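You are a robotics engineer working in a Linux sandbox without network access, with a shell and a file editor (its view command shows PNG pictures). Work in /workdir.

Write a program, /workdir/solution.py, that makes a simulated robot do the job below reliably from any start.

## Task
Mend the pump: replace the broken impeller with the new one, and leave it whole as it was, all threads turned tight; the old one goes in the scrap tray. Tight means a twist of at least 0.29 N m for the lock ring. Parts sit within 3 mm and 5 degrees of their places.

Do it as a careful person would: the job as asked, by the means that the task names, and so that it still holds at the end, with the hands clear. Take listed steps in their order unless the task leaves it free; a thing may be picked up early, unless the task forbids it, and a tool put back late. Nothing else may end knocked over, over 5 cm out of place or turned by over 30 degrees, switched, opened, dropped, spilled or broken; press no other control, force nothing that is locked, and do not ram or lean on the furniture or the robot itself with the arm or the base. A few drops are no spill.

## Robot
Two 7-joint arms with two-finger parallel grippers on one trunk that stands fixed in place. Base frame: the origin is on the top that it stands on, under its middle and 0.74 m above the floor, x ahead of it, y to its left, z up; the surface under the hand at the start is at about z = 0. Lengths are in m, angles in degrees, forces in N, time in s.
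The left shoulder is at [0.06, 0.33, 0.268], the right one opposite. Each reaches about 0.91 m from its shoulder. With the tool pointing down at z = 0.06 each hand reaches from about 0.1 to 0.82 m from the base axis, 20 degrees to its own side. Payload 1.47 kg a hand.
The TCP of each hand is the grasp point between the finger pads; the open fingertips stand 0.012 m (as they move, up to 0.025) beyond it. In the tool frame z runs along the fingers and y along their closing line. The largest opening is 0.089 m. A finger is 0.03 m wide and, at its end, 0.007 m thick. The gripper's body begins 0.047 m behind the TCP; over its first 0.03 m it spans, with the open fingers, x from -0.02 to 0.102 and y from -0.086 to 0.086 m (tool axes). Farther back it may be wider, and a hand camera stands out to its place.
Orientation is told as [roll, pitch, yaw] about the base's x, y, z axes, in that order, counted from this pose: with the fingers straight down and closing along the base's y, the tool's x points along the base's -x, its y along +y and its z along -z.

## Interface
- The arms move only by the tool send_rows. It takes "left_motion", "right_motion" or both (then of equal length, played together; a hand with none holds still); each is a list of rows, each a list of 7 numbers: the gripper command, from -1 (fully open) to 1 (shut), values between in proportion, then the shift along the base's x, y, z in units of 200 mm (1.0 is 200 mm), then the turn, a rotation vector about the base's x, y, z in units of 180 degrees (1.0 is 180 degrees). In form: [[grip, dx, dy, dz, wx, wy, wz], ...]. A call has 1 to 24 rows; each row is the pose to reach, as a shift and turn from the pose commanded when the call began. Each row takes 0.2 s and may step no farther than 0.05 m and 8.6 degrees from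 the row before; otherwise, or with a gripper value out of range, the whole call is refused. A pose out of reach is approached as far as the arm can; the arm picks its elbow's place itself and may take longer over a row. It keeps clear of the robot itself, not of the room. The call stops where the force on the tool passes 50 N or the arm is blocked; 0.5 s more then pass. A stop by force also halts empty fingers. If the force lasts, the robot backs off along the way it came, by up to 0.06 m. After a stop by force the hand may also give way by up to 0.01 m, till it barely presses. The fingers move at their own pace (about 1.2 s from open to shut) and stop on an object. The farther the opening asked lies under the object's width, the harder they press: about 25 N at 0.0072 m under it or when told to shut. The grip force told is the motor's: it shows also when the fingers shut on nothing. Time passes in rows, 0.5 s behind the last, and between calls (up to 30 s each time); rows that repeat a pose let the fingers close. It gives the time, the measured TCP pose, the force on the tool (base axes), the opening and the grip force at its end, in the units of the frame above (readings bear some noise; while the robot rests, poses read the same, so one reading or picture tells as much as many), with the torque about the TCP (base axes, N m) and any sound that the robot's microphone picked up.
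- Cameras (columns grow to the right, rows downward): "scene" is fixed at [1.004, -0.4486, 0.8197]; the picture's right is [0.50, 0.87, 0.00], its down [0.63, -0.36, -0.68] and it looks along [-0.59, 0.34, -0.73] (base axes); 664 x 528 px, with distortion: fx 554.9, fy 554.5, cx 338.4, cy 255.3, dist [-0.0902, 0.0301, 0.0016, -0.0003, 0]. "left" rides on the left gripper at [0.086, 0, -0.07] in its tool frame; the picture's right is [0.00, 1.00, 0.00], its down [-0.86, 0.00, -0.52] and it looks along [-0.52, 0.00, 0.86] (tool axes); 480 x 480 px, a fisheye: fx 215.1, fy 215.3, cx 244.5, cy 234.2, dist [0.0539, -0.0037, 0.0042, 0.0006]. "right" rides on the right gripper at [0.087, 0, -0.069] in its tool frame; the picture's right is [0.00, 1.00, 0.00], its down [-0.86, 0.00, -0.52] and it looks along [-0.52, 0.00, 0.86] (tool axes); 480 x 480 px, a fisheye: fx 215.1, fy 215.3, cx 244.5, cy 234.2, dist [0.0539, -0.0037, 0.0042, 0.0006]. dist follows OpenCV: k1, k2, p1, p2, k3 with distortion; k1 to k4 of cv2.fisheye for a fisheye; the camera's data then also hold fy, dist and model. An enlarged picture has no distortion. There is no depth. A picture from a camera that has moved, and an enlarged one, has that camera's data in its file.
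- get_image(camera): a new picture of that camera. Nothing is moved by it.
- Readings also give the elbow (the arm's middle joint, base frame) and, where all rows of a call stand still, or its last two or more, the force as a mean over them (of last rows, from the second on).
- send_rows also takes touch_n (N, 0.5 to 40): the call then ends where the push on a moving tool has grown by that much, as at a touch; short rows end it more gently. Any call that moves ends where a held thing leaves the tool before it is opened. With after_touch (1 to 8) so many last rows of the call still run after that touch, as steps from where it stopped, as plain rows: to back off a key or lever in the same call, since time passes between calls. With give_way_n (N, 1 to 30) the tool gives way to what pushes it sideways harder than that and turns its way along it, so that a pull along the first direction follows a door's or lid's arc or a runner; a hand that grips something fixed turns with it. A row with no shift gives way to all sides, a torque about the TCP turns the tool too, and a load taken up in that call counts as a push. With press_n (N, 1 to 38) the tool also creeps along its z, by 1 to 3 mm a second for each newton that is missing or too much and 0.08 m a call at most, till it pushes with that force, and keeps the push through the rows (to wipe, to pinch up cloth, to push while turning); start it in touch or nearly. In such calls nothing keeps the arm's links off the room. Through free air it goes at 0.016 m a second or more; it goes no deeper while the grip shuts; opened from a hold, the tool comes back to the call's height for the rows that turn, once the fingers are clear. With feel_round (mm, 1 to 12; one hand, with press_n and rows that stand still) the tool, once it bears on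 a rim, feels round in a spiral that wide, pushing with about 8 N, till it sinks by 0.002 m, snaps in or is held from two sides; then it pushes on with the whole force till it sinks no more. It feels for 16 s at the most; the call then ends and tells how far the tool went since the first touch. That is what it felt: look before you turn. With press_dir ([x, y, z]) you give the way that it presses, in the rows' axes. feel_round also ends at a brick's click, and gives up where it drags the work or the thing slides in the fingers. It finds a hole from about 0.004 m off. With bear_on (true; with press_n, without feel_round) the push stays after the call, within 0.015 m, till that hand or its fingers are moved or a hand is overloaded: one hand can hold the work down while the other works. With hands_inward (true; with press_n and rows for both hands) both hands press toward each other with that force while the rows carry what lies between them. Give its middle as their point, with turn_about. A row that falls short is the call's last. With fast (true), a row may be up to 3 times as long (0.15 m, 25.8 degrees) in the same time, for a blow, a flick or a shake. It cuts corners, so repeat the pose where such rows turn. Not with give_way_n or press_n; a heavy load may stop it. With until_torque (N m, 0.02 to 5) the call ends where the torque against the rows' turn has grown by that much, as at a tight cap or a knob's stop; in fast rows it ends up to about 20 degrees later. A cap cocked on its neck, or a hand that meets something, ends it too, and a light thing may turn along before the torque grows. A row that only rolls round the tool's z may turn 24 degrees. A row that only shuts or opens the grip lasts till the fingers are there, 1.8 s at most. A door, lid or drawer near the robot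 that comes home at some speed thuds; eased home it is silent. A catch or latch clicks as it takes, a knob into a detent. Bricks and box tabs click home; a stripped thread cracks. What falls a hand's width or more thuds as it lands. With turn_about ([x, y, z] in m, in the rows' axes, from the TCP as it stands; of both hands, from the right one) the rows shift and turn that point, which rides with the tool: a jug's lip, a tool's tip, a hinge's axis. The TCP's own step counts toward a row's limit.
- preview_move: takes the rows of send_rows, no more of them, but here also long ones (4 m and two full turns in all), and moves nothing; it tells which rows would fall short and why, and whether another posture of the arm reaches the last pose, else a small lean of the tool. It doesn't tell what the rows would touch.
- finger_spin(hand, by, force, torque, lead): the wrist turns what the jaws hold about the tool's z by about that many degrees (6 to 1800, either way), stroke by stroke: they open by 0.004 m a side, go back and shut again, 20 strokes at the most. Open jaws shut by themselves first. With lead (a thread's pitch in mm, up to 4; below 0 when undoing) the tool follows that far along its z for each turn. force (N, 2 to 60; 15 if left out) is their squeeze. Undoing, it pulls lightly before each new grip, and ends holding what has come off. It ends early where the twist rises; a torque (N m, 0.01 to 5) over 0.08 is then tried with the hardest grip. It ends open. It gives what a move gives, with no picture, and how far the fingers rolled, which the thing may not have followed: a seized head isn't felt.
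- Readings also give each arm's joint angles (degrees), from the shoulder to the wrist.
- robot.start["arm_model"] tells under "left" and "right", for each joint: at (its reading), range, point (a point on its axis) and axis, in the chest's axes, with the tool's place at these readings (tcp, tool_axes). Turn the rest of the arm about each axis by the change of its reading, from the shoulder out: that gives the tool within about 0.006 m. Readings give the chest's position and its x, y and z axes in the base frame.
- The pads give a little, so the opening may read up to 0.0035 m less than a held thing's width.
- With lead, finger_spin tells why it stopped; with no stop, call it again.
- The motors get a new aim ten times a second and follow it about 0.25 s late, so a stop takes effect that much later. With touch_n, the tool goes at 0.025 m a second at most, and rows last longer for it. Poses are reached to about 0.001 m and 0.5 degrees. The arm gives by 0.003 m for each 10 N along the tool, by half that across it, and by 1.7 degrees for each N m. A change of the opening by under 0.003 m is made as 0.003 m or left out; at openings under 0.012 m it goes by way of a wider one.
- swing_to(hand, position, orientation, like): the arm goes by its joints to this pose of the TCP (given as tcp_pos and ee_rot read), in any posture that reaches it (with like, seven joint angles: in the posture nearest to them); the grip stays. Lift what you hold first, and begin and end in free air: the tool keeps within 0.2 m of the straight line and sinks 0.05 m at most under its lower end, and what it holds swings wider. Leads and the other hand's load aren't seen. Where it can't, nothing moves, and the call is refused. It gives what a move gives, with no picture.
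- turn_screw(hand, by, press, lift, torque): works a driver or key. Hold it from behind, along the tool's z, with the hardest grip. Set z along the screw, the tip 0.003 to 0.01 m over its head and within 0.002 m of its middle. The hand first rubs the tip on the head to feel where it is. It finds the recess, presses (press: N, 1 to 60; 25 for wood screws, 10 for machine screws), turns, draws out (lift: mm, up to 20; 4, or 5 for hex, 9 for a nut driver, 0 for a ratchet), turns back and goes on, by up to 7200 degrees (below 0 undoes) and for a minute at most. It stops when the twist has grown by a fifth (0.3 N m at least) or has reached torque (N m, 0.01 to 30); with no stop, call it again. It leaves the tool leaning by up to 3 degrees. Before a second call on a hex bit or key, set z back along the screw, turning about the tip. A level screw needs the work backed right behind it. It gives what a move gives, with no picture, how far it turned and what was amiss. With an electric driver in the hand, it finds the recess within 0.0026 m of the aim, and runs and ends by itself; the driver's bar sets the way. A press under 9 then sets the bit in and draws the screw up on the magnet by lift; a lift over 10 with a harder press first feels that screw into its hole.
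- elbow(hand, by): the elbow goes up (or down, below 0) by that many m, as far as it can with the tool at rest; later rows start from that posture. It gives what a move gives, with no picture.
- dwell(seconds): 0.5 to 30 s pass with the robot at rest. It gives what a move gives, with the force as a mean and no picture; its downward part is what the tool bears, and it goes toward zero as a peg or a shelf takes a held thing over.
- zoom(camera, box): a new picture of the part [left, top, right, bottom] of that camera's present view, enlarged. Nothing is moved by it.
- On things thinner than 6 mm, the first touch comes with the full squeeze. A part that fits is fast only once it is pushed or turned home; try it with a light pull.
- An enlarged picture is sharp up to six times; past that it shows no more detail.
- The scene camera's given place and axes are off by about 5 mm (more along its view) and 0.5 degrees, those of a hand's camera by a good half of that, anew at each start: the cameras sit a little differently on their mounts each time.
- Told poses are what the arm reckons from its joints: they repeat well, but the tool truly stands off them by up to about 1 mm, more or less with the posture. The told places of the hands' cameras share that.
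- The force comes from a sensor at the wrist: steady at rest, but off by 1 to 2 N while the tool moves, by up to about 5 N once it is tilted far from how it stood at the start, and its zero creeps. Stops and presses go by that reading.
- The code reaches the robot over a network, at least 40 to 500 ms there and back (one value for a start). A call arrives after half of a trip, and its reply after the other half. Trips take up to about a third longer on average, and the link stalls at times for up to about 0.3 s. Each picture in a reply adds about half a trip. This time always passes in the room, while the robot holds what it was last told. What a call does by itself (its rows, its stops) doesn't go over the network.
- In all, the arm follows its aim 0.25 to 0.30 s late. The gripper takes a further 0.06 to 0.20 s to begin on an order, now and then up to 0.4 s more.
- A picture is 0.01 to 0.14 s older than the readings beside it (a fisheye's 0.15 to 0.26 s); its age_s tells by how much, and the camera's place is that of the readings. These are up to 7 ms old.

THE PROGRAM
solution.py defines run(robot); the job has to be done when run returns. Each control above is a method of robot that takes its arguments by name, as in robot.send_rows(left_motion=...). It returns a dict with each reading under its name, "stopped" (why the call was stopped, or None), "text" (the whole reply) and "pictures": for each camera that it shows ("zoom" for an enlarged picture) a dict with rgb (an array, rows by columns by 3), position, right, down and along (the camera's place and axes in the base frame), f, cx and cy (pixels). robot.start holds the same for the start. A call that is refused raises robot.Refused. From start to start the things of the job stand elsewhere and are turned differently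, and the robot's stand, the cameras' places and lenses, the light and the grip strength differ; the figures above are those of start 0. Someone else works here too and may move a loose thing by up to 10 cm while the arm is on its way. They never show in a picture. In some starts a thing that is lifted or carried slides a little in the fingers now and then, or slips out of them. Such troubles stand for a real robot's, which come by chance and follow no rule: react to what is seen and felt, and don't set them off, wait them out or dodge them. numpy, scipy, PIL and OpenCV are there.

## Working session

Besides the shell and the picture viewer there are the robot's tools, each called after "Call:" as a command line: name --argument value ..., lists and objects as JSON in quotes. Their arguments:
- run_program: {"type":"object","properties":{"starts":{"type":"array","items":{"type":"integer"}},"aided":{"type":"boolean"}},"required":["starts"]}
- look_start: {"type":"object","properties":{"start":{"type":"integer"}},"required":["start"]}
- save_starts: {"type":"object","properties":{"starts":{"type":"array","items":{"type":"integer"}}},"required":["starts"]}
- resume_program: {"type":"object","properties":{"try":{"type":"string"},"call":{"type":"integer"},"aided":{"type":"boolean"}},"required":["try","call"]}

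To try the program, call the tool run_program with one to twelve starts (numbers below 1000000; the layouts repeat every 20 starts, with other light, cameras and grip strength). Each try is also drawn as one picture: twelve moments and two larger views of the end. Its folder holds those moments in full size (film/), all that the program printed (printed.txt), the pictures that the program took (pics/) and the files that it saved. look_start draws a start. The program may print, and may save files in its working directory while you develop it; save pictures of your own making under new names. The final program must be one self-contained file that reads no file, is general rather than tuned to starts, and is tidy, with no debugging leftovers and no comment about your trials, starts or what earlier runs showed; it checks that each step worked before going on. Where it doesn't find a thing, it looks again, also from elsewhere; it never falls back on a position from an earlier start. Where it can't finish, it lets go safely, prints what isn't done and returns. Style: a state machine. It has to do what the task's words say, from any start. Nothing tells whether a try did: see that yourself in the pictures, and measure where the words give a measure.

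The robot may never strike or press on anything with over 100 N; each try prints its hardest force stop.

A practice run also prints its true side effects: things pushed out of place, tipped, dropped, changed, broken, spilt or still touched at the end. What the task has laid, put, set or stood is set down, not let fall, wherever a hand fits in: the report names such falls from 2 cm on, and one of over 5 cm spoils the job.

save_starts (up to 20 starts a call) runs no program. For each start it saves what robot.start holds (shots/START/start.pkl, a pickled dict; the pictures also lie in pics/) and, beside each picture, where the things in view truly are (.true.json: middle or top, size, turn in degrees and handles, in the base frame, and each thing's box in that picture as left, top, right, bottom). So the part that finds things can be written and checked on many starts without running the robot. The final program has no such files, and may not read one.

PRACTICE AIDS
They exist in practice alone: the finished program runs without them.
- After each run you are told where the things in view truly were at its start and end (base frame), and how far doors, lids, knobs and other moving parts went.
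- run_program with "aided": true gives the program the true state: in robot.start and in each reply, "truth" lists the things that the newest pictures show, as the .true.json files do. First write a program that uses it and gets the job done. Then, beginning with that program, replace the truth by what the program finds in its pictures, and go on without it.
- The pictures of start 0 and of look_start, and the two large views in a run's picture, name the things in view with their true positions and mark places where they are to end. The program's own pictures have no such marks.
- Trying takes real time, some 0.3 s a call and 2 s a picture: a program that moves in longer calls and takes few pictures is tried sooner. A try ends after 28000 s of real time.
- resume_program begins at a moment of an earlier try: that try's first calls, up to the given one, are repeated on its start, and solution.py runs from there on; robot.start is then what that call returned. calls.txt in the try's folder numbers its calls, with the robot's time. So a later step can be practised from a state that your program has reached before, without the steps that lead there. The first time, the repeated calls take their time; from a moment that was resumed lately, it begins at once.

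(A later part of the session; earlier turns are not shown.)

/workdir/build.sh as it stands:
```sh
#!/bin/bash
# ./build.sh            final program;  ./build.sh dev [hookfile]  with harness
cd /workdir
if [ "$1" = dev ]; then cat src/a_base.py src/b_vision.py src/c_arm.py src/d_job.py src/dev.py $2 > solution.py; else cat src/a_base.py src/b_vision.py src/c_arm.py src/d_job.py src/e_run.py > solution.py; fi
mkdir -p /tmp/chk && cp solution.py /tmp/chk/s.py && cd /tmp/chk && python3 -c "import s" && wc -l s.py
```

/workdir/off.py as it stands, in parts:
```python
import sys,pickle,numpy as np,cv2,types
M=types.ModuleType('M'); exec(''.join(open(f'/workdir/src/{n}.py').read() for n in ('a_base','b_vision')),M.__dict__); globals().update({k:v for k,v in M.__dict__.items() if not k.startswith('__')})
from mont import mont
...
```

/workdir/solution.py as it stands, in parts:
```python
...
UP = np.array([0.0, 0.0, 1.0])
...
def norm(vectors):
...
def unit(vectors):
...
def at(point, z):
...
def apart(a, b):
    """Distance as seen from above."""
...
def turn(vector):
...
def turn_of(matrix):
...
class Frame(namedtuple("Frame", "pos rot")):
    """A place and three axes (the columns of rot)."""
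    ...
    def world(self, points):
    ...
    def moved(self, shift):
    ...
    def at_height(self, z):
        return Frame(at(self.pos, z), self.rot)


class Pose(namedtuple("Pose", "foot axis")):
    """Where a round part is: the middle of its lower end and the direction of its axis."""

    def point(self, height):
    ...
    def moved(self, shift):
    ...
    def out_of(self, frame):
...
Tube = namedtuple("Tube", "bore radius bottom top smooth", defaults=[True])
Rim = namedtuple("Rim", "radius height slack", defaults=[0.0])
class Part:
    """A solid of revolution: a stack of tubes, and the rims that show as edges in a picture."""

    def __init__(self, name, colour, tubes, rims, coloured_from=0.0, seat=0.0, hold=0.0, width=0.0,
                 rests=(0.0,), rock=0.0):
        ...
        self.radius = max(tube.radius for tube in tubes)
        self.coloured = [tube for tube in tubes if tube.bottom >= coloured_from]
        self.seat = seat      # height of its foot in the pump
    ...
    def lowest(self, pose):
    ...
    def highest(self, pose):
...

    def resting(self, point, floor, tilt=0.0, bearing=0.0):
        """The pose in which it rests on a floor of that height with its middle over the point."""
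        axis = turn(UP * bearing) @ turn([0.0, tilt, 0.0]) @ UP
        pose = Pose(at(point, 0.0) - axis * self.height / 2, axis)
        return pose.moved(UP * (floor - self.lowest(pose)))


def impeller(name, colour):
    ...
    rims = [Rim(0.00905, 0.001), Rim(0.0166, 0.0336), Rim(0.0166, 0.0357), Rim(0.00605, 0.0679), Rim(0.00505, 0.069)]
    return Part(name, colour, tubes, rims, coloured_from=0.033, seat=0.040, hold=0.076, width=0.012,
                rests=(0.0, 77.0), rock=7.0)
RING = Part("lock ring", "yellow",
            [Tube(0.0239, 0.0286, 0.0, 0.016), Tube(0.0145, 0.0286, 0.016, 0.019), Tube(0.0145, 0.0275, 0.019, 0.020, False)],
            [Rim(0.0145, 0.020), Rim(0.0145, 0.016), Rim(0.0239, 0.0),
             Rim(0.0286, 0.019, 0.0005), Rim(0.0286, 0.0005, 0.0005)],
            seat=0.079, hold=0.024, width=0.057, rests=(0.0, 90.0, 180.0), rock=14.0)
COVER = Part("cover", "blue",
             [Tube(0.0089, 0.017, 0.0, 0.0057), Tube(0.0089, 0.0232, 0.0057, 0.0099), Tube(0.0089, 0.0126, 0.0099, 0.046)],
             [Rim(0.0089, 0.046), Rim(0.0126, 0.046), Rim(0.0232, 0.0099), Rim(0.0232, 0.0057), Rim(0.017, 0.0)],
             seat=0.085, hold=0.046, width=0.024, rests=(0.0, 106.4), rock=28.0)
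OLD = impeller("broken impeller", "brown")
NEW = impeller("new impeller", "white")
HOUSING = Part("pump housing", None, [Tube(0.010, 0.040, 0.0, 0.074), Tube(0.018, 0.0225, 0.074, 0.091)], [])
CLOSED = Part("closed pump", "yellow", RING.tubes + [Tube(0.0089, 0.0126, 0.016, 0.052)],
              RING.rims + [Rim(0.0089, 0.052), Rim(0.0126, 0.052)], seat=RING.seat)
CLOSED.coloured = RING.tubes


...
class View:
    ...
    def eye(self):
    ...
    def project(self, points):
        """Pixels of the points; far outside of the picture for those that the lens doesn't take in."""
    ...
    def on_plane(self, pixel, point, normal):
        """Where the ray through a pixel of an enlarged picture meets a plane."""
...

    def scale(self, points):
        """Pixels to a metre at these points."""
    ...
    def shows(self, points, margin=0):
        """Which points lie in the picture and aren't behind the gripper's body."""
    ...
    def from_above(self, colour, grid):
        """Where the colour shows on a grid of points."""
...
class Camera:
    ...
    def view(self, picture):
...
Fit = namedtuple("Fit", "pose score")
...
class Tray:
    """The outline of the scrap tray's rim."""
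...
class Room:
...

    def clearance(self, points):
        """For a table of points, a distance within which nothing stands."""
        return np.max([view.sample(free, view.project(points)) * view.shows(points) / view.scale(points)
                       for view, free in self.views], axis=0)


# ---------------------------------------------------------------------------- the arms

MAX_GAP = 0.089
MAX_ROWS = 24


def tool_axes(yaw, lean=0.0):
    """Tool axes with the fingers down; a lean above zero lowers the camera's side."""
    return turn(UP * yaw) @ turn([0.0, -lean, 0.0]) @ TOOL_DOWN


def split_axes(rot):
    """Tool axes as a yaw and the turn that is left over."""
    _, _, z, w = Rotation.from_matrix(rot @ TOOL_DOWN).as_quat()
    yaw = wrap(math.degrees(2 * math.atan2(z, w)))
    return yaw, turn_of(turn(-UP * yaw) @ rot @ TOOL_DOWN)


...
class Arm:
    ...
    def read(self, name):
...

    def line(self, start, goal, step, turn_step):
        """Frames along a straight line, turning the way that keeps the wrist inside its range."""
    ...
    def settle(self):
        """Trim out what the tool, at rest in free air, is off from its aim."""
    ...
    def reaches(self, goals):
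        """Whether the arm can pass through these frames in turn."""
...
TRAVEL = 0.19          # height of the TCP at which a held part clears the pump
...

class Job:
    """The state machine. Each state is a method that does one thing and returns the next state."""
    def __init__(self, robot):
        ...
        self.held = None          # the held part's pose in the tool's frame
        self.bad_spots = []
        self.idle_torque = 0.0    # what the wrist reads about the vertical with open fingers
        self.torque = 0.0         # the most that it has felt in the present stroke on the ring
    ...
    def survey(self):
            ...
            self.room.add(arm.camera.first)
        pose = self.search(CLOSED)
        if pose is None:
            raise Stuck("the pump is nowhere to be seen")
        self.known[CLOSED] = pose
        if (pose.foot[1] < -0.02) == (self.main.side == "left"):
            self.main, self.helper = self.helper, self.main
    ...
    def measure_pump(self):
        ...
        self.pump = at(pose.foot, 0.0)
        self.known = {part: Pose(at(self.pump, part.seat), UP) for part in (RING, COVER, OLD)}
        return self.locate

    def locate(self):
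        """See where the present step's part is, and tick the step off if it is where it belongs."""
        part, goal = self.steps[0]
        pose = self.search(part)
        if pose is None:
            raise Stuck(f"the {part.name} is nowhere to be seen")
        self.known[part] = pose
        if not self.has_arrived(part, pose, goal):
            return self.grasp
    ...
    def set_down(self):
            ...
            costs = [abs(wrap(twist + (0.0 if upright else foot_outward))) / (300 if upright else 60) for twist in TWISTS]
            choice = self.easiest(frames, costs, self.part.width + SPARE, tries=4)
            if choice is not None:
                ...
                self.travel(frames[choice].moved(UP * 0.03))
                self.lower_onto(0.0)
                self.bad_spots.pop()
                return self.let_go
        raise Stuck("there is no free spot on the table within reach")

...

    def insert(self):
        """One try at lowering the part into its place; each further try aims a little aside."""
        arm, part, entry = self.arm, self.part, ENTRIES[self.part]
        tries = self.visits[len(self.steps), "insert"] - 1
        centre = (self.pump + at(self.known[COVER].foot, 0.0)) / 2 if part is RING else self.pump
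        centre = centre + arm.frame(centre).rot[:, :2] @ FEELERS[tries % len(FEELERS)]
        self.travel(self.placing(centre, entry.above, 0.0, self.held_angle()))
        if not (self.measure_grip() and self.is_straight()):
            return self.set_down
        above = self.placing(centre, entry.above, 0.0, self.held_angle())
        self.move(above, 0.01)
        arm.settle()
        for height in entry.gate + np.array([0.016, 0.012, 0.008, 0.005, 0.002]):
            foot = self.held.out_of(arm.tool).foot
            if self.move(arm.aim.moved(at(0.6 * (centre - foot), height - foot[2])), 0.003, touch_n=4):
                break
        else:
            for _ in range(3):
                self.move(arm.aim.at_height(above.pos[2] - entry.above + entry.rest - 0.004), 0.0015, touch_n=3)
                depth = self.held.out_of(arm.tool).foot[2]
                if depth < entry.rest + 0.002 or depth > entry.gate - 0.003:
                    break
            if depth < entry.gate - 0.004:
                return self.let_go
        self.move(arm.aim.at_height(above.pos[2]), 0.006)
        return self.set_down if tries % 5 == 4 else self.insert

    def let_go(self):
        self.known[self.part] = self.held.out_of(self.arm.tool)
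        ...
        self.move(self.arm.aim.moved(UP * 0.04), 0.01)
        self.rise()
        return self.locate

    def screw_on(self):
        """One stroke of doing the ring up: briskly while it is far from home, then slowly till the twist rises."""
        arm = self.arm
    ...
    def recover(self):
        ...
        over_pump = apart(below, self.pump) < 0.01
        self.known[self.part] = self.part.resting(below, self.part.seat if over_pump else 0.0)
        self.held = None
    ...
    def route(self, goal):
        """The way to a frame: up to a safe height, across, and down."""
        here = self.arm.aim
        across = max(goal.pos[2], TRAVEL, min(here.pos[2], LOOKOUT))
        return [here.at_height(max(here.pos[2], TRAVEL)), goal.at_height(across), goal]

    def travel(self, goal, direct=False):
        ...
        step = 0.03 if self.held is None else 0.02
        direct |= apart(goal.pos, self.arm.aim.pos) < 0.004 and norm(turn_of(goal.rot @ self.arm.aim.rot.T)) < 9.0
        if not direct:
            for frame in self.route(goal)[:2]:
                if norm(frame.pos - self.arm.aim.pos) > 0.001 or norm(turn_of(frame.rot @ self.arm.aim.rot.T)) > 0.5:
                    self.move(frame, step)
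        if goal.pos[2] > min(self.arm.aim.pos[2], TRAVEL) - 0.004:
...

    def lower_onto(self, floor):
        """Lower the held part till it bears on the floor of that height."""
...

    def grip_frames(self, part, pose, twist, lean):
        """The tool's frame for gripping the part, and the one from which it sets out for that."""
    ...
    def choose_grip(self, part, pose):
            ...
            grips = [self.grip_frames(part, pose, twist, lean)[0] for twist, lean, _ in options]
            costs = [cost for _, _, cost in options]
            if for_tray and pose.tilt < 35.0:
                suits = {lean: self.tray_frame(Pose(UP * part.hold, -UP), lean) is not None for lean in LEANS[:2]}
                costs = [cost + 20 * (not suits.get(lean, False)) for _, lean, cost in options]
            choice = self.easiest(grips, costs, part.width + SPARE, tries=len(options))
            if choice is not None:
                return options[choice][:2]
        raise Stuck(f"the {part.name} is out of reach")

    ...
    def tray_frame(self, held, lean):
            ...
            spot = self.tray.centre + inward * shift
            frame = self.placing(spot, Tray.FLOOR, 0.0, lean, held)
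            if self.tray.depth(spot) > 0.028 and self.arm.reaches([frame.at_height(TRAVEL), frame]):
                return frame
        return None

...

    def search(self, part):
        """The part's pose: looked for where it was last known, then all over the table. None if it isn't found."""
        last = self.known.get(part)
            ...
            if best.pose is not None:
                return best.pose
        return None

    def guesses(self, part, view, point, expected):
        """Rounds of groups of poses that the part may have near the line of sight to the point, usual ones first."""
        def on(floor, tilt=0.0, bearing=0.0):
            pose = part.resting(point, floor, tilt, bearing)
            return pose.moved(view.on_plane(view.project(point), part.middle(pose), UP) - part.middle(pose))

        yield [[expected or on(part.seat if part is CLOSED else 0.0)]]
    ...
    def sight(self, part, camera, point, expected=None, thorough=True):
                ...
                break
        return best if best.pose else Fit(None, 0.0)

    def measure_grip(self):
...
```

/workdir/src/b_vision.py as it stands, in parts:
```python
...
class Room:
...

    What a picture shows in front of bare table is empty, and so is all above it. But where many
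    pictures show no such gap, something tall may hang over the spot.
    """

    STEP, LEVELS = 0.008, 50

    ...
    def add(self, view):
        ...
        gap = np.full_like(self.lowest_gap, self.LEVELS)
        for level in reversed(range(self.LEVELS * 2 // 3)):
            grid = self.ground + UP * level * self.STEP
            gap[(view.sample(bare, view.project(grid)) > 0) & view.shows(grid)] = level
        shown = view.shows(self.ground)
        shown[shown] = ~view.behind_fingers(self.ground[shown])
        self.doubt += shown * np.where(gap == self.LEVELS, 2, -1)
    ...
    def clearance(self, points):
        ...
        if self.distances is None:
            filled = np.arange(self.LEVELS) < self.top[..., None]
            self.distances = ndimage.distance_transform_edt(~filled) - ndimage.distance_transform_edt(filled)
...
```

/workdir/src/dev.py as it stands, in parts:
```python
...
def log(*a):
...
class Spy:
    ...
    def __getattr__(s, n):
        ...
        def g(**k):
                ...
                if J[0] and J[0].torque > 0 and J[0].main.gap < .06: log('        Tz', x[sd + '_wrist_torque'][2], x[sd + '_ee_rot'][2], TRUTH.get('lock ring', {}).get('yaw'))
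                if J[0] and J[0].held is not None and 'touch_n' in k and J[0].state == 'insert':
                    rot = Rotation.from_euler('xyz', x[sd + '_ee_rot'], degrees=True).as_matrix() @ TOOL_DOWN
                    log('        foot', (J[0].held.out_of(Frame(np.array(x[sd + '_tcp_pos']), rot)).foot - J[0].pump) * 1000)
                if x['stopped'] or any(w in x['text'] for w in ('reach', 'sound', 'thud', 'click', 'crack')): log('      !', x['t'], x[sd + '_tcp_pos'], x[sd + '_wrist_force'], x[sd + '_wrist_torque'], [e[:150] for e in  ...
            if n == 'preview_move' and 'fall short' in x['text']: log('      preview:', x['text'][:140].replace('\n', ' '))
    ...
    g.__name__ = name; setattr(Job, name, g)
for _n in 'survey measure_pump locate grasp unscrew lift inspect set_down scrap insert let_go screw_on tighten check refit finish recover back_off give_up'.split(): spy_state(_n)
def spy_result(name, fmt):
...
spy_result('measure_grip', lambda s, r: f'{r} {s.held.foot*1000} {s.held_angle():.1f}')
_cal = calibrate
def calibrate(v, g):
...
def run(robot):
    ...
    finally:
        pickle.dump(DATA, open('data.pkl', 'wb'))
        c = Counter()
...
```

```bash
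cd /workdir && cp -r src /tmp/src_before_edit && python3 - <<'EOF'
import re
def sub(path, old, new, n=1):
    s=open(path).read(); assert s.count(old)>=1, (path, old[:60]); assert n!=1 or s.count(old)==1, ('multi', old[:60])
    open(path,'w').write(s.replace(old,new))
A,B,C,D=[f'src/{n}.py' for n in ('a_base','b_vision','c_arm','d_job')]
# parts
sub(A,'''COVER = Part("cover", "blue",
             [Tube(0.0089, 0.017, 0.0, 0.0057), Tube(0.0089, 0.0232, 0.0057, 0.0099), Tube(0.0089, 0.0126, 0.0099, 0.046)],
             [Rim(0.0089, 0.046), Rim(0.0126, 0.046), Rim(0.0232, 0.0099), Rim(0.0232, 0.0057), Rim(0.017, 0.0)],
''','''COVER = Part("cover", "blue",
             [Tube(0.0089, 0.018, 0.0, 0.0059), Tube(0.0089, 0.0231, 0.0059, 0.01), Tube(0.0089, 0.0124, 0.01, 0.046)],
             [Rim(0.0089, 0.046), Rim(0.0124, 0.046), Rim(0.0231, 0.01), Rim(0.0231, 0.0059),
              Rim(0.018, 0.0), Rim(0.0089, 0.0)],
''')
sub(A,'''[Tube(0.010, 0.040, 0.0, 0.074), Tube(0.018, 0.0225, 0.074, 0.091)]''','''[Tube(0.010, 0.040, 0.0, 0.074), Tube(0.0184, 0.0225, 0.074, 0.091)]''')
sub(A,'''CLOSED = Part("closed pump", "yellow", RING.tubes + [Tube(0.0089, 0.0126, 0.016, 0.052)],
              RING.rims + [Rim(0.0089, 0.052), Rim(0.0126, 0.052)], seat=RING.seat)
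CLOSED.coloured = RING.tubes
''','''CLOSED = Part("closed pump", "yellow", RING.tubes + [Tube(0.0089, 0.0125, 0.016, 0.052)],
              RING.rims + [Rim(0.0089, 0.052), Rim(0.0125, 0.052)], coloured=slice(0, 3), seat=RING.seat)
''')
sub(A,'coloured_from=0.0, seat','coloured=slice(None), seat')
sub(A,'[tube for tube in tubes if tube.bottom >= coloured_from]','tubes[coloured]')
sub(A,'coloured_from=0.033','coloured=slice(2, None)')
# room
sub(B,'STEP, LEVELS = 0.008, 50','STEP, LEVELS = 0.008, 35')
sub(B,'reversed(range(self.LEVELS * 2 // 3))','reversed(range(self.LEVELS))')
sub(B,'''        shown = view.shows(self.ground)
''','''        shown = view.shows(self.ground) & (view.from_above("red", self.ground) < 0.5)
''')
sub(B,'filled = np.arange(self.LEVELS) < self.top','filled = np.arange(self.LEVELS + 16) < self.top')
sub(B,'''    What a picture shows in front of bare table is empty, and so is all above it. But where many
    pictures show no such gap, something tall may hang over the spot.
''','''    What a picture shows in front of bare table is empty, and so is all above it. But where many
    pictures show no such gap, something tall may hang over the spot, unless it is the tray's.
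''')
# arm hull
sub(C,'''    def line(self, start''','''    def hull(self, frame, gap):
        """Points on the outside of the fingers, of the gripper's body and camera, and in the middle of the wrist."""
        fingers = [(x, y + gap / 2, z) for x, y, z in FINGER]
        fingers, body = (frame.world(np.array([(x, side * y, z) for x, y, z in half for side in (-1, 1)]))
                         for half in (fingers, BODY))
        flange, knuckle = frame.world(-0.15 * UP), frame.world(-0.24 * UP)
        forearm = unit(at(self.shoulder, 0.55) - knuckle)
        return fingers, body, np.array([flange, knuckle, knuckle + 0.08 * forearm, knuckle + 0.19 * forearm])

    def line(self, start''')
sub(C,'''MAX_ROWS = 24
''','''MAX_ROWS = 24
FINGER = [(-0.015, 0.012, 0.02), (0.015, 0.012, 0.02), (0.0, 0.025, -0.005), (0.0, 0.042, -0.04)]
BODY = [(0.1, 0.025, -0.05), (0.06, 0.015, -0.047), (0.12, 0.02, -0.08), (-0.06, 0.02, -0.13)]
WRIST_RADIUS = 0.058
''')
s=open(D).read()
s=re.sub(r'def hand_points.*?\n\n\nclass Job','class Job',s,flags=re.S)
s=re.sub(r'FEELERS = .*?\n\n','\n',s,count=1,flags=re.S)
open(D,'w').write(s)
sub(D,'''        self.bad_spots = []
''','''        self.bad_spots = []       # spots on the table that are not to be used again
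        self.tried_grips = []
''')
sub(D,'''for part in (RING, COVER, OLD)}
        return self.locate
''','''for part in (RING, COVER, OLD)}
        return self.take_stock

    def take_stock(self):
        """Before the pump is opened, see that the spare part is there, and where."""
        self.known[NEW] = self.find(NEW)
        return self.locate
''')
sub(D,'''        pose = self.search(CLOSED)
        if pose is None:
            raise Stuck("the pump is nowhere to be seen")
        self.known[CLOSED] = pose
''','''        pose = self.known[CLOSED] = self.find(CLOSED)
''')
sub(D,'''        pose = self.search(part)
        if pose is None:
            raise Stuck(f"the {part.name} is nowhere to be seen")
        self.known[part] = pose
''','''        pose = self.known[part] = self.find(part)
''')
sub(D,'''    def search(self, part):
        """The part's pose: looked for where it was last known, then all over the table. None if it isn't found."""''','''    def find(self, part):
        """The part's pose: looked for where it was last known, then all over the table."""''')
sub(D,'''                return best.pose
        return None

    def guesses''','''                return best.pose
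        raise Stuck(f"the {part.name} is nowhere to be seen")

    def guesses''')
sub(D,'''                self.lower_onto(0.0)
                self.bad_spots.pop()
''','''                self.lower_onto(0.0)
                if upright:
                    self.bad_spots.pop()
''')
# insert
s=open(D).read()
i,j=s.index('    def insert(self):'),s.index('    def let_go(self):')
s=s[:i]+'''    def insert(self):
        """One try at lowering the part into its place. If it lands on the rim, feel round for the way in."""
        arm, part, entry = self.arm, self.part, ENTRIES[self.part]
        centre = (self.pump + at(self.known[COVER].foot, 0.0)) / 2 if part is RING else self.pump
        self.travel(self.placing(centre, entry.above, 0.0, self.held_angle()))
        if not (self.measure_grip() and self.is_straight()):
            return self.set_down
        above = self.placing(centre, entry.above, 0.0, self.held_angle())
        self.move(above, 0.01)
        arm.settle()
        for height in entry.gate + np.array([0.016, 0.012, 0.008, 0.005, 0.002]):
            foot = self.held.out_of(arm.tool).foot
            if self.move(arm.aim.moved(at(0.6 * (centre - foot), height - foot[2])), 0.003, touch_n=4):
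                break
        else:
            depth = self.sink(entry)
            if depth > entry.gate - 0.003:
                self.move(arm.aim, press_n=6, feel_round=3)
                depth = self.sink(entry)
            if depth < entry.gate - 0.004:
                return self.let_go
        self.move(arm.aim.at_height(above.pos[2]), 0.006)
        return self.set_down if self.visits[len(self.steps), "insert"] % 4 == 0 else self.insert

'''+s[j:]
open(D,'w').write(s)
sub(D,'''    def lower_onto(self, floor):''','''    def sink(self, entry):
        """Lower the held part till it bears on the pump. Gives the height of its foot there."""
        depth = self.held.out_of(self.arm.tool).foot[2]
        for _ in range(3):
            if depth < entry.rest + 0.002:
                break
            self.move(self.arm.aim.moved(UP * (entry.rest - 0.004 - depth)), 0.0015, touch_n=3)
            depth = self.held.out_of(self.arm.tool).foot[2]
            if depth > entry.gate - 0.003:
                break
        return depth

    def lower_onto(self, floor):''')
# route
sub(D,'''        """The way to a frame: up to a safe height, across, and down."""
        here = self.arm.aim
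        across = max(goal.pos[2], TRAVEL, min(here.pos[2], LOOKOUT))
        return [here.at_height(max(here.pos[2], TRAVEL)), goal.at_height(across), goal]
''','''        """The way to a frame: up, across and down; higher up if something tall stands in the way."""
        arm, here = self.arm, self.arm.aim
        up = here.at_height(max(here.pos[2], TRAVEL))
        across = goal.at_height(max(goal.pos[2], TRAVEL, min(here.pos[2], LOOKOUT)))
        room = [self.room.clearance(np.vstack(arm.hull(frame, arm.gap)[:2])).min()
                for frame in [up, *arm.line(up, across, 0.03, 15.0)]]
        if min(room) < min(0.015, room[0] - 0.005, room[-1] - 0.005):
            height = LOOKOUT if self.held is None else LOOKOUT + 0.04
            high = [frame.at_height(max(frame.pos[2], height)) for frame in (up, across)]
            if arm.reaches(high):
                up, across = high
        return [up, across, goal]
''')
sub(D,'''                self.rise()
                raised = self.arm.aim.at_height(0.28)
                if self.arm.aim.pos[2] < 0.27 and self.arm.reaches([raised]):
                    self.move(raised)
''','')
# clearance
s=open(D).read()
i,j=s.index('    def clearance(self, points):'),s.index('    def grip_frames(')
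s=s[:i]+'''    def clearance(self, points):
        """How far the points are from the nearest thing on the table, not counting the present part."""
        drums = [(self.pump, 0.05, 0.09)] + ([(self.tray.centre, 0.08, Tray.HEIGHT)] if self.tray else [])
        drums += [(part.middle(pose), 0.035, part.highest(pose))
                  for part, pose in self.known.items() if part is not self.part]
        return np.min([self.room.clearance(points)] + [np.maximum(apart(points, centre) - radius, points[..., 2] - top)
                                                       for centre, radius, top in drums], axis=0)

    def crowding(self, frame):
        """A cost that grows as the open hand and the wrist, in this frame, come near to other things."""
        fingers, body, wrist = self.arm.hull(frame, self.part.width + SPARE)
        hand_lack = np.maximum(1 - self.clearance(np.vstack([fingers, body])) / 0.025, 0.0)
        wrist_lack = np.maximum(1 - (self.clearance(wrist) - WRIST_RADIUS) / 0.03, 0.0)
        return 0.4 * hand_lack @ hand_lack + 4 * wrist_lack @ wrist_lack + 100 * (body[:, 2].min() < 0.005)

    def easiest(self, frames, costs, tries=None):
        """The index of the cheapest frame that the arm reaches, counting in how crowded it is there."""
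        for index in np.argsort([cost + self.crowding(frame) for frame, cost in zip(frames, costs)])[:tries]:
            if self.arm.reaches(self.route(frames[index])):
                return index
        return None

'''+s[j:]
open(D,'w').write(s)
sub(D,'self.easiest(frames, costs, self.part.width + SPARE, tries=4)','self.easiest(frames, costs, tries=4)')
sub(D,'''            costs = [cost for _, _, cost in options]
            if for_tray and pose.tilt < 35.0:
                suits = {lean: self.tray_frame(Pose(UP * part.hold, -UP), lean) is not None for lean in LEANS[:2]}
                costs = [cost + 20 * (not suits.get(lean, False)) for _, lean, cost in options]
            choice = self.easiest(grips, costs, part.width + SPARE, tries=len(options))
            if choice is not None:
                return options[choice][:2]
''','''            costs = [cost + 3 * sum(grip.is_like(tried, 0.01, 15.0) for tried in self.tried_grips)
                     for grip, (_, _, cost) in zip(grips, options)]
            if for_tray and pose.tilt < 35.0:
                suited = [lean for lean in LEANS[:2] if self.tray_frame(Pose(UP * part.hold, -UP), lean)]
                costs = [cost + 20 * (lean not in suited) for cost, (_, lean, _) in zip(costs, options)]
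            choice = self.easiest(grips, costs)
            if choice is not None:
                self.tried_grips.append(grips[choice])
                return options[choice][:2]
''')
sub(A,'''        return Frame(at(self.pos, z), self.rot)
''','''        return Frame(at(self.pos, z), self.rot)

    def is_like(self, other, distance, angle):
        return norm(self.pos - other.pos) < distance and norm(turn_of(self.rot @ other.rot.T)) < angle
''')
sub(D,'''        direct |= apart(goal.pos, self.arm.aim.pos) < 0.004 and norm(turn_of(goal.rot @ self.arm.aim.rot.T)) < 9.0
        if not direct:
            for frame in self.route(goal)[:2]:
                if norm(frame.pos - self.arm.aim.pos) > 0.001 or norm(turn_of(frame.rot @ self.arm.aim.rot.T)) > 0.5:
''','''        if not (direct or goal.is_like(self.arm.aim.at_height(goal.pos[2]), 0.004, 9.0)):
            for frame in self.route(goal)[:2]:
                if not frame.is_like(self.arm.aim, 0.001, 0.5):
''')
sub(D,'''            frame = self.placing(spot, Tray.FLOOR, 0.0, lean, held)
            if self.tray.depth(spot) > 0.028 and self.arm.reaches([frame.at_height(TRAVEL), frame]):
                return frame
''','''            if self.tray.depth(spot) > 0.028:
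                frames = [self.placing(spot, Tray.FLOOR, twist, lean, held) for twist in TWISTS]
                choice = self.easiest(frames, [abs(twist) / 100 for twist in TWISTS], tries=2)
                if choice is not None:
                    return frames[choice]
''')
sub(D,'''        return best if best.pose else Fit(None, 0.0)
''','''        if best.pose is None:
            return Fit(None, 0.0)
        if camera is not self.main.camera and part.lowest(best.pose) < 0.011:
            return Fit(view.onto_floor(part, best.pose, 0.0), best.score)
        return best
''')
sub(D,'''            pose = part.resting(point, floor, tilt, bearing)
            return pose.moved(view.on_plane(view.project(point), part.middle(pose), UP) - part.middle(pose))
''','''            axis = turn(UP * bearing) @ turn([0.0, tilt, 0.0]) @ UP
            return view.onto_floor(part, part.centred(point, axis), floor)
''')
sub(A,'''    def resting(self, point, floor, tilt=0.0, bearing=0.0):
        """The pose in which it rests on a floor of that height with its middle over the point."""
        axis = turn(UP * bearing) @ turn([0.0, tilt, 0.0]) @ UP
        pose = Pose(at(point, 0.0) - axis * self.height / 2, axis)
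        return pose.moved(UP * (floor - self.lowest(pose)))
''','''    def centred(self, point, axis):
        return Pose(point - axis * self.height / 2, axis)
''')
sub(D,'self.part.resting(below, self.part.seat if over_pump else 0.0)','Pose(at(below, self.part.seat if over_pump else 0.0), UP)')
sub(B,'''    def scale(self, points):''','''    def onto_floor(self, part, pose, floor):
        """The part's pose, moved along the line of sight till it rests on a floor of that height."""
        middle = part.middle(pose)
        sight = middle - self.eye.pos
        return pose.moved(sight * (floor - part.lowest(pose)) / sight[2])

    def scale(self, points):''')
s=open('src/dev.py').read()
s=s.replace("'survey measure_pump locate","'survey measure_pump take_stock locate")
s=s.replace("_cal = calibrate","""_route = Job.route
def route(self, goal):
    r = _route(self, goal)
    if r[0].pos[2] > max(self.arm.aim.pos[2], TRAVEL) + .001: log('    HIGH ROUTE', self.arm.aim.pos * 1000, goal.pos * 1000)
    return r
Job.route = route
_easiest = Job.easiest
def easiest(self, frames, costs, tries=None):
    i = _easiest(self, frames, costs, tries); c = [self.crowding(f) for f in frames]
    log('    easiest', i, i is not None and (round(costs[i], 2), round(c[i], 2)), 'first', round(c[0], 2), 'max', round(max(c), 1)); return i
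Job.easiest = easiest
_cal = calibrate""")
s=s.replace("('reach', 'sound', 'thud', 'click', 'crack')","('reach', 'sound', 'thud', 'click', 'crack', 'leant', 'first touch')")
s=s.replace("'touch_n' in k and","('touch_n' in k or 'feel_round' in k) and")
s=s.replace("        pickle.dump(DATA, open('data.pkl', 'wb'))","        pickle.dump(DATA, open('data.pkl', 'wb')); np.save('top.npy', job.room.top)")
open('src/dev.py','w').write(s)
EOF
./build.sh dev && grep -n "resting(\|hand_points\|FEELERS\|self.search" solution.py; python3 /tmp/t5.py 022_start8:60 022_start16:60 021_start0:60 022_start5:60 021_start17:60 022_start10:60
```

```text
1508 s.py
022_start8 8 0.7846050262451172 0.09167933464050293
022_start16 7 0.6606190204620361 0.08884215354919434
021_start0 7 0.6824238300323486 0.1021580696105957
022_start5 7 0.6660850048065186 0.08565449714660645
021_start17 7 0.6691348552703857 0.0907597541809082
022_start10 8 0.7301175594329834 0.08743977546691895
```

View /workdir/view/a.png

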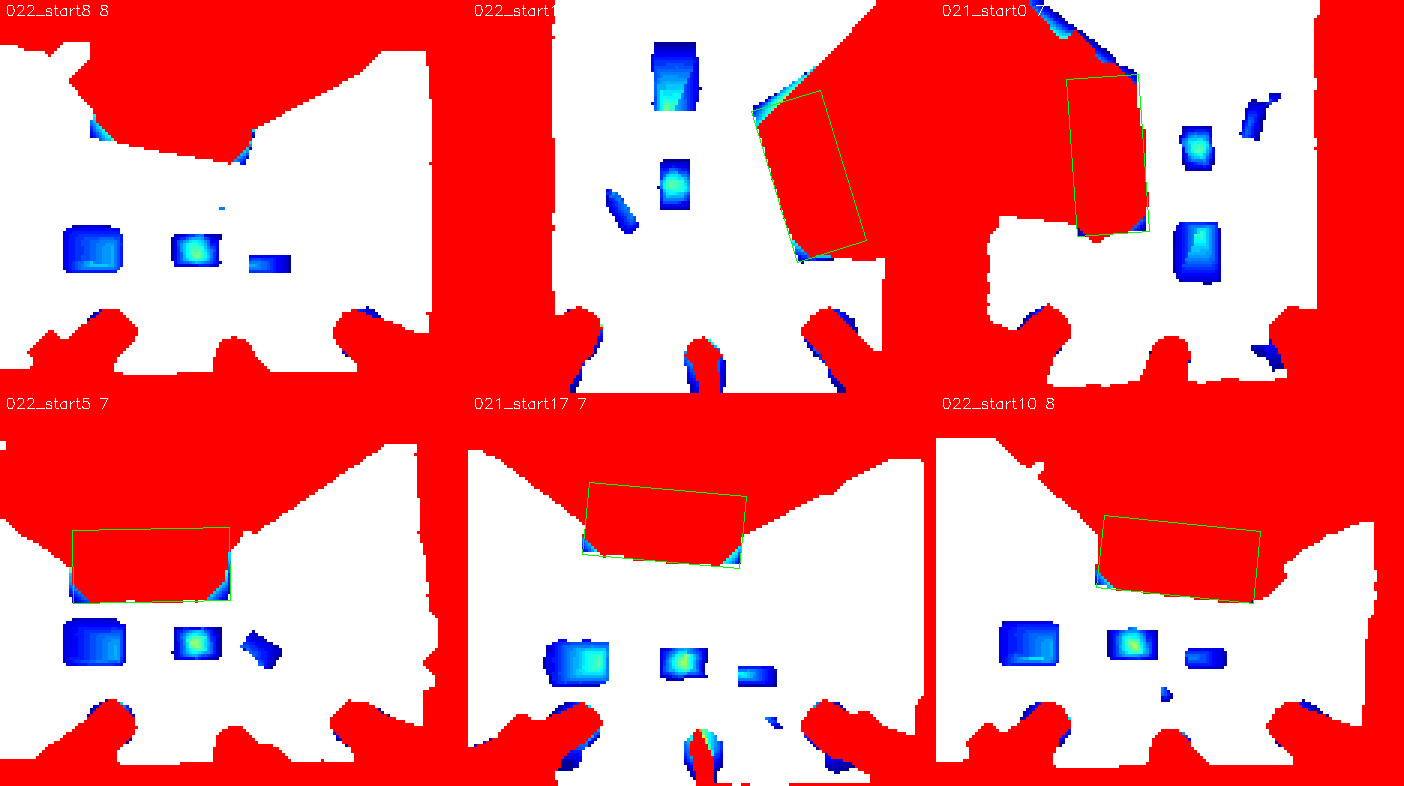

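Call:
run_program --starts '[3,5,11,12,13,14,18,19]' --aided true

```text
start 3: the program ran to its end; ended at 623 s after 470 calls; force stops 0; side effects: none; picture: runs/024_start3/film.png
truly, at the start (base frame, m): new impeller middle [0.34, 0.059, 0.035], turned 92.0 degrees; pump cover middle [0.275, 0.15, 0.108], turned -90.0 degrees; lock ring middle [0.275, 0.15, 0.089], turned -90.0 degrees; pump scrap top [0.275, 0.42, 0.004], turned -90.0 degrees; scrap tray middle [0.275, 0.42, 0.015], turned -90.0 degrees; leaflet middle [0.54, 0.147, 0.133], turned -75.0 degrees; impeller holder middle [0.24, -0.04, 0.009], turned -90.0 degrees
truly, at the end (base frame, m): pump cover middle [0.275, 0.15, 0.108], turned -91.0 degrees; lock ring middle [0.275, 0.15, 0.089], turned -5.0 degrees; broken impeller middle [0.277, 0.412, 0.039], turned 31.0 degrees; pump scrap top [0.275, 0.42, 0.004], turned -90.0 degrees; leaflet middle [0.54, 0.147, 0.133], turned -75.0 degrees; impeller holder middle [0.24, -0.04, 0.009], turned -90.0 degrees; scrap tray middle [0.275, 0.42, 0.015], turned -90.0 degrees
The pump is mended; its lock ring was turned tight with 0.62 N m.
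{'grasp': 6, 'set_down': 2, 'insert': 3, 'screw_on': 5}

start 5: the program ran to its end; ended at 691 s after 466 calls; force stops 0; side effects: none; picture: runs/024_start5/film.png
truly, at the start (base frame, m): new impeller middle [0.218, -0.072, 0.035], turned 117.0 degrees; pump cover middle [0.275, 0.1, 0.108], turned -90.0 degrees; lock ring middle [0.275, 0.1, 0.089], turned -90.0 degrees; broken impeller middle [0.275, 0.1, 0.075], turned -90.0 degrees; pump scrap top [0.275, 0.37, 0.004], turned -90.0 degrees; scrap tray middle [0.275, 0.37, 0.015], turned -90.0 degrees; leaflet middle [0.488, 0.224, 0.133], turned -89.0 degrees; impeller holder middle [0.262, -0.07, 0.009], turned -124.0 degrees
truly, at the end (base frame, m): pump cover middle [0.275, 0.1, 0.108], turned -88.0 degrees; lock ring middle [0.275, 0.1, 0.089], turned -1.0 degrees; broken impeller middle [0.277, 0.364, 0.039], turned 59.0 degrees; pump scrap top [0.275, 0.37, 0.004], turned -90.0 degrees; leaflet middle [0.488, 0.224, 0.133], turned -89.0 degrees; impeller holder middle [0.262, -0.07, 0.009], turned -124.0 degrees; scrap tray middle [0.275, 0.37, 0.015], turned -90.0 degrees
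The pump is mended; its lock ring was turned tight with 0.53 N m.
{'grasp': 6, 'set_down': 2, 'insert': 3, 'screw_on': 5}

start 11: the program ran to its end; ended at 742 s after 457 calls; force stops 0; side effects: none; picture: runs/024_start11/film.png
truly, at the start (base frame, m): new impeller middle [0.195, -0.051, 0.035], turned 154.0 degrees; pump cover middle [0.225, 0.05, 0.108], turned -90.0 degrees; lock ring middle [0.225, 0.05, 0.089], turned -90.0 degrees; pump scrap top [0.225, 0.32, 0.004], turned -90.0 degrees; leaflet middle [0.543, 0.108, 0.133], turned -89.0 degrees; scrap tray middle [0.225, 0.32, 0.015], turned -90.0 degrees; impeller holder middle [0.19, -0.14, 0.009], turned -90.0 degrees
truly, at the end (base frame, m): pump cover middle [0.226, 0.05, 0.108], turned -88.0 degrees; lock ring middle [0.225, 0.05, 0.089], turned 1.0 degrees; broken impeller middle [0.226, 0.313, 0.039], turned 23.0 degrees; pump scrap top [0.225, 0.32, 0.004], turned -90.0 degrees; impeller holder middle [0.19, -0.14, 0.009], turned -90.0 degrees; leaflet middle [0.543, 0.108, 0.133], turned -89.0 degrees; scrap tray middle [0.225, 0.32, 0.015], turned -90.0 degrees
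The pump is mended; its lock ring was turned tight with 0.57 N m.
{'grasp': 6, 'set_down': 2, 'insert': 3, 'screw_on': 5}

start 12: the program ran to its end; ended at 772 s after 511 calls; force stops 0; side effects: none; picture: runs/024_start12/film.png
truly, at the start (base frame, m): new impeller middle [0.66, 0.002, 0.035], turned -161.0 degrees; pump cover middle [0.55, -0.075, 0.108], turned 0.0 degrees; lock ring middle [0.55, -0.075, 0.089], turned 0.0 degrees; pump scrap top [0.28, -0.075, 0.004], turned 0.0 degrees; leaflet middle [0.513, 0.177, 0.133], turned 12.0 degrees; scrap tray middle [0.28, -0.075, 0.015], turned 0.0 degrees
truly, at the end (base frame, m): new impeller middle [0.551, -0.075, 0.075], turned -132.0 degrees; pump cover middle [0.55, -0.075, 0.108], turned 3.0 degrees; lock ring middle [0.55, -0.075, 0.089], turned 96.0 degrees; broken impeller middle [0.29, -0.065, 0.039], turned -8.0 degrees; pump scrap top [0.28, -0.075, 0.004], turned 0.0 degrees; leaflet middle [0.513, 0.177, 0.133], turned 12.0 degrees; impeller holder middle [0.74, -0.11, 0.009], turned 0.0 degrees; scrap tray middle [0.28, -0.075, 0.015], turned 0.0 degrees
The pump is mended; its lock ring was turned tight with 0.49 N m.
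{'grasp': 7, 'set_down': 3, 'insert': 3, 'screw_on': 5}

start 13: the program ran to its end; ended at 809 s after 528 calls; force stops 0; side effects: none; picture: runs/024_start13/film.png
truly, at the start (base frame, m): new impeller middle [0.315, 0.131, 0.035], turned 42.0 degrees; pump cover middle [0.225, 0.05, 0.108], turned -90.0 degrees; lock ring middle [0.225, 0.05, 0.089], turned -90.0 degrees; broken impeller middle [0.225, 0.05, 0.075], turned -90.0 degrees; pump scrap top [0.225, 0.32, 0.004], turned -90.0 degrees; leaflet middle [0.591, 0.115, 0.133], turned -84.0 degrees; scrap tray middle [0.225, 0.32, 0.015], turned -90.0 degrees
truly, at the end (base frame, m): pump cover middle [0.225, 0.05, 0.108], turned -12.0 degrees; lock ring middle [0.225, 0.05, 0.089], turned 9.0 degrees; broken impeller middle [0.229, 0.31, 0.039], turned -37.0 degrees; pump scrap top [0.225, 0.32, 0.004], turned -90.0 degrees; impeller holder middle [0.19, -0.14, 0.009], turned -90.0 degrees; scrap tray middle [0.225, 0.32, 0.015], turned -90.0 degrees; leaflet middle [0.591, 0.115, 0.133], turned -84.0 degrees
The pump is mended; its lock ring was turned tight with 0.52 N m.
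{'grasp': 7, 'set_down': 2, 'insert': 5, 'screw_on': 5, 'back_off': 3}

start 14: the program ran to its end; ended at 842 s after 469 calls; force stops 0; side effects: none; picture: runs/024_start14/film.png
truly, at the start (base frame, m): new impeller middle [0.134, 0.055, 0.035], turned 168.0 degrees; pump cover middle [0.225, 0.0, 0.108], turned -90.0 degrees; lock ring middle [0.225, 0.0, 0.089], turned -90.0 degrees; broken impeller middle [0.225, 0.0, 0.075], turned -90.0 degrees; pump scrap top [0.225, 0.27, 0.004], turned -90.0 degrees; scrap tray middle [0.225, 0.27, 0.015], turned -90.0 degrees; leaflet middle [0.567, 0.065, 0.133], turned -102.0 degrees; impeller holder middle [0.19, -0.19, 0.009], turned -90.0 degrees
truly, at the end (base frame, m): pump cover middle [0.225, 0.0, 0.108], turned -86.0 degrees; lock ring middle [0.225, 0.0, 0.089], turned 5.0 degrees; broken impeller middle [0.223, 0.257, 0.039], turned -51.0 degrees; pump scrap top [0.225, 0.27, 0.004], turned -90.0 degrees; impeller holder middle [0.19, -0.19, 0.009], turned -90.0 degrees; scrap tray middle [0.225, 0.27, 0.015], turned -90.0 degrees; leaflet middle [0.567, 0.065, 0.133], turned -102.0 degrees
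The pump is mended; its lock ring was turned tight with 0.56 N m.
{'grasp': 6, 'set_down': 2, 'insert': 3, 'screw_on': 5}

start 18: the program ran to its end; ended at 720 s after 517 calls; force stops 0; side effects: none; picture: runs/024_start18/film.png
truly, at the start (base frame, m): new impeller middle [0.151, -0.056, 0.035], turned -148.0 degrees; pump cover middle [0.275, 0.1, 0.108], turned -90.0 degrees; lock ring middle [0.275, 0.1, 0.089], turned -90.0 degrees; broken impeller middle [0.275, 0.1, 0.075], turned -90.0 degrees; pump scrap top [0.275, 0.37, 0.004], turned -90.0 degrees; leaflet middle [0.577, 0.07, 0.133], turned -102.0 degrees; impeller holder middle [0.24, -0.09, 0.009], turned -90.0 degrees
truly, at the end (base frame, m): pump cover middle [0.275, 0.1, 0.108], turned -82.0 degrees; lock ring middle [0.275, 0.1, 0.089], turned -120.0 degrees; broken impeller middle [0.278, 0.363, 0.039], turned -35.0 degrees; pump scrap top [0.275, 0.37, 0.004], turned -90.0 degrees; impeller holder middle [0.239, -0.09, 0.009], turned -90.0 degrees; leaflet middle [0.577, 0.07, 0.133], turned -102.0 degrees; scrap tray middle [0.275, 0.37, 0.015], turned -90.0 degrees
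The pump is mended; its lock ring was turned tight with 0.63 N m.
{'grasp': 7, 'set_down': 4, 'insert': 3, 'screw_on': 5, 'recover': 1, 'back_off': 2}

start 19: the program ran to its end; ended at 660 s after 445 calls; force stops 0; side effects: none; picture: runs/024_start19/film.png
truly, at the start (base frame, m): new impeller middle [0.313, 0.146, 0.035], turned 0.0 degrees; pump cover middle [0.275, 0.05, 0.108], turned -90.0 degrees; lock ring middle [0.275, 0.05, 0.089], turned -90.0 degrees; broken impeller middle [0.275, 0.05, 0.075], turned -90.0 degrees; pump scrap top [0.275, 0.32, 0.004], turned -90.0 degrees; scrap tray middle [0.275, 0.32, 0.015], turned -90.0 degrees; leaflet middle [0.644, 0.108, 0.133], turned -81.0 degrees; impeller holder middle [0.24, -0.14, 0.009], turned -90.0 degrees
truly, at the end (base frame, m): new impeller middle [0.275, 0.05, 0.075], turned -16.0 degrees; pump cover middle [0.274, 0.05, 0.108], turned -89.0 degrees; lock ring middle [0.275, 0.05, 0.089], turned 0.0 degrees; broken impeller middle [0.278, 0.31, 0.039], turned 17.0 degrees; pump scrap top [0.275, 0.32, 0.004], turned -90.0 degrees; impeller holder middle [0.24, -0.14, 0.009], turned -90.0 degrees; scrap tray middle [0.275, 0.32, 0.015], turned -90.0 degrees; leaflet middle [0.644, 0.108, 0.133], turned -81.0 degrees
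The pump is mended; its lock ring was turned tight with 0.49 N m.
{'grasp': 6, 'set_down': 2, 'insert': 3, 'screw_on': 5}
```

```bash
cd /workdir; grep -cE "HIGH ROUTE" runs/024*/log.txt; grep -E "leant|first touch|EXC|REFUSED|calibrated|choose_grip left \(-?[1-9]|choose_grip right \(-?[1-9]|, -[0-9.]+\)$" runs/024*/log.txt | cut -c1-260; echo; sed -n '/INSERT \[2\]/,/LOCATE \[1\]/p' runs/024_start13/log.txt | cut -c1-250
```

```text
runs/024_start11/log.txt:0
runs/024_start12/log.txt:2
runs/024_start13/log.txt:4
runs/024_start14/log.txt:3
runs/024_start18/log.txt:2
runs/024_start19/log.txt:0
runs/024_start3/log.txt:11
runs/024_start5/log.txt:10
runs/024_start11/log.txt:    calibrated 0.93 mid [224.6  49.5  89. ] tilt 0.1 ERR [-0.4 -0.5  0. ] ttilt 0 [ 0.  -2.1  0.7 -5.4 -0.  -0.5]
runs/024_start11/log.txt:    choose_grip left (30, 0)
runs/024_start11/log.txt:    choose_grip left (-30, 0)
runs/024_start12/log.txt:    calibrated 0.93 mid [548.7 -73.8  88.9] tilt 0.1 ERR [-1.3  1.2 -0.1] ttilt 0 [ 1.4 -0.4 -2.4 -2.4 -8.   9.6]
runs/024_start12/log.txt:    choose_grip right (-30, 0)
runs/024_start12/log.txt:    choose_grip right (-30, -22)
runs/024_start13/log.txt:    calibrated 0.91 mid [224.   50.2  89. ] tilt 0.0 ERR [-1.   0.2  0. ] ttilt 0 [-0.4  4.5 -4.7  1.6 -3.5 -1.8]
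runs/024_start13/log.txt:    choose_grip left (-30, 0)
runs/024_start13/log.txt:    choose_grip left (60, 0)
runs/024_start13/log.txt:      ! 600.4 [0.2242, 0.0515, 0.1087] [1.1, -0.5, 0.5] [-0.07, 0.11, -0.03] ['the left tool went since the first touch: [-0.0004, 0.0018, -0.0055]', 'stopped in row 2 (left hand): it sank and bears again, or is held from two sides; th
runs/024_start13/log.txt:   EXC Blocked  ['insert:983', 'move:1089']
runs/024_start13/log.txt:      ! 630.4 [0.2238, 0.0518, 0.1092] [1.0, -0.2, 0.4] [-0.09, 0.07, -0.04] ['the left tool went since the first touch: [-0.0014, 0.001, -0.0097]', 'stopped in row 2 (left hand): it sank and bears again, or is held from two sides; the
runs/024_start13/log.txt:   EXC Blocked  ['insert:983', 'move:1089']
runs/024_start14/log.txt:    calibrated 0.93 mid [223.9  -1.   89. ] tilt 0.1 ERR [-1.1 -1.  -0. ] ttilt 0 [ 0.4 -2.9  1.7  3.6  3.8 -5.6]
runs/024_start14/log.txt:    choose_grip left (60, 0)
runs/024_start14/log.txt:    choose_grip left (-30, 0)
runs/024_start18/log.txt:    calibrated 0.94 mid [274.2  99.7  89. ] tilt 0.0 ERR [-0.8 -0.3  0. ] ttilt 0 [-0.5  0.3 -1.1 -3.2 -1.6  2. ]
runs/024_start18/log.txt:   EXC Slipped  ['set_down:944', 'travel:1112', 'move:1087']
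runs/024_start18/log.txt:    choose_grip left (0, -22)
runs/024_start18/log.txt:   EXC Blocked  ['set_down:944', 'travel:1112', 'move:1089']
runs/024_start18/log.txt:    choose_grip left (60, 0)
runs/024_start19/log.txt:    calibrated 0.93 mid [275.8  49.6  89. ] tilt 0.0 ERR [ 0.8 -0.4  0. ] ttilt 0 [ 0.6  0.1  0.2 -2.1  0.9 -0.9]
runs/024_start19/log.txt:    choose_grip left (-30, 0)
runs/024_start3/log.txt:    calibrated 0.93 mid [275.7 149.8  89.1] tilt 0.0 ERR [ 0.7 -0.2  0.1] ttilt 0 [-0.5  0.1 -0.7 -6.  -0.1 -1.1]
runs/024_start5/log.txt:    calibrated 0.95 mid [275.6 101.   89. ] tilt 0.1 ERR [ 0.6  1.  -0. ] ttilt 0 [ 2.3  2.6 -8.2 -0.7 -3.7 -0.1]
runs/024_start5/log.txt:    choose_grip left (-30, 0)
runs/024_start5/log.txt:    choose_grip left (60, 0)

 499.3 INSERT [2] left tcp [339.5 177.7 189.5] tw -0 gap 0.0249 held [-0.6  0.2 46.1] ang -0.1
        foot [  0.    0.7 120.7]
    fit#38 cover left n1 sc 0.95 mid [224.1  50.1 143.7] tilt 0.3 ERR [-0.9  0.1  0.7] ttilt 0 (0.1s)
    measure_grip True [-0.   0.4 46.3] -0.0
        foot [ -0.2  -0.3 106.3]
        foot [ -0.3  -0.3 103.3]
        foot [-0.1  0.4 99. ]
        foot [-0.2 -0.4 96. ]
        foot [-0.   0.2 93.7]
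        foot [ 0.6 -0.5 85.5]
      ! 523.6 [0.2251, 0.0498, 0.1318] [-0.1, 0.0, 0.3] [-0.01, 0.02, -0.01] ["stopped in row 8 (left hand): the force on the tool changed by as much as was asked; the commanded pose now lies on the row's line, as far along as th"]
 523.6 LET_GO [2] left tcp [225.1  49.8 131.8] tw -0 gap 0.0249 held [-0.   0.4 46.3] ang -0.0
 528.5 LOCATE [2] left tcp [224.5  50.3 190.1] tw -0 gap 0.0428
    fit#39 cover left n1 sc 0.87 mid [224.5  49.3 108.9] tilt 0.1 ERR [-0.5 -0.7  0.9] ttilt 0 (0.1s)
 529.4 LOCATE [1] left tcp [224.6  50.5 189.9] tw -0 gap 0.0428
```

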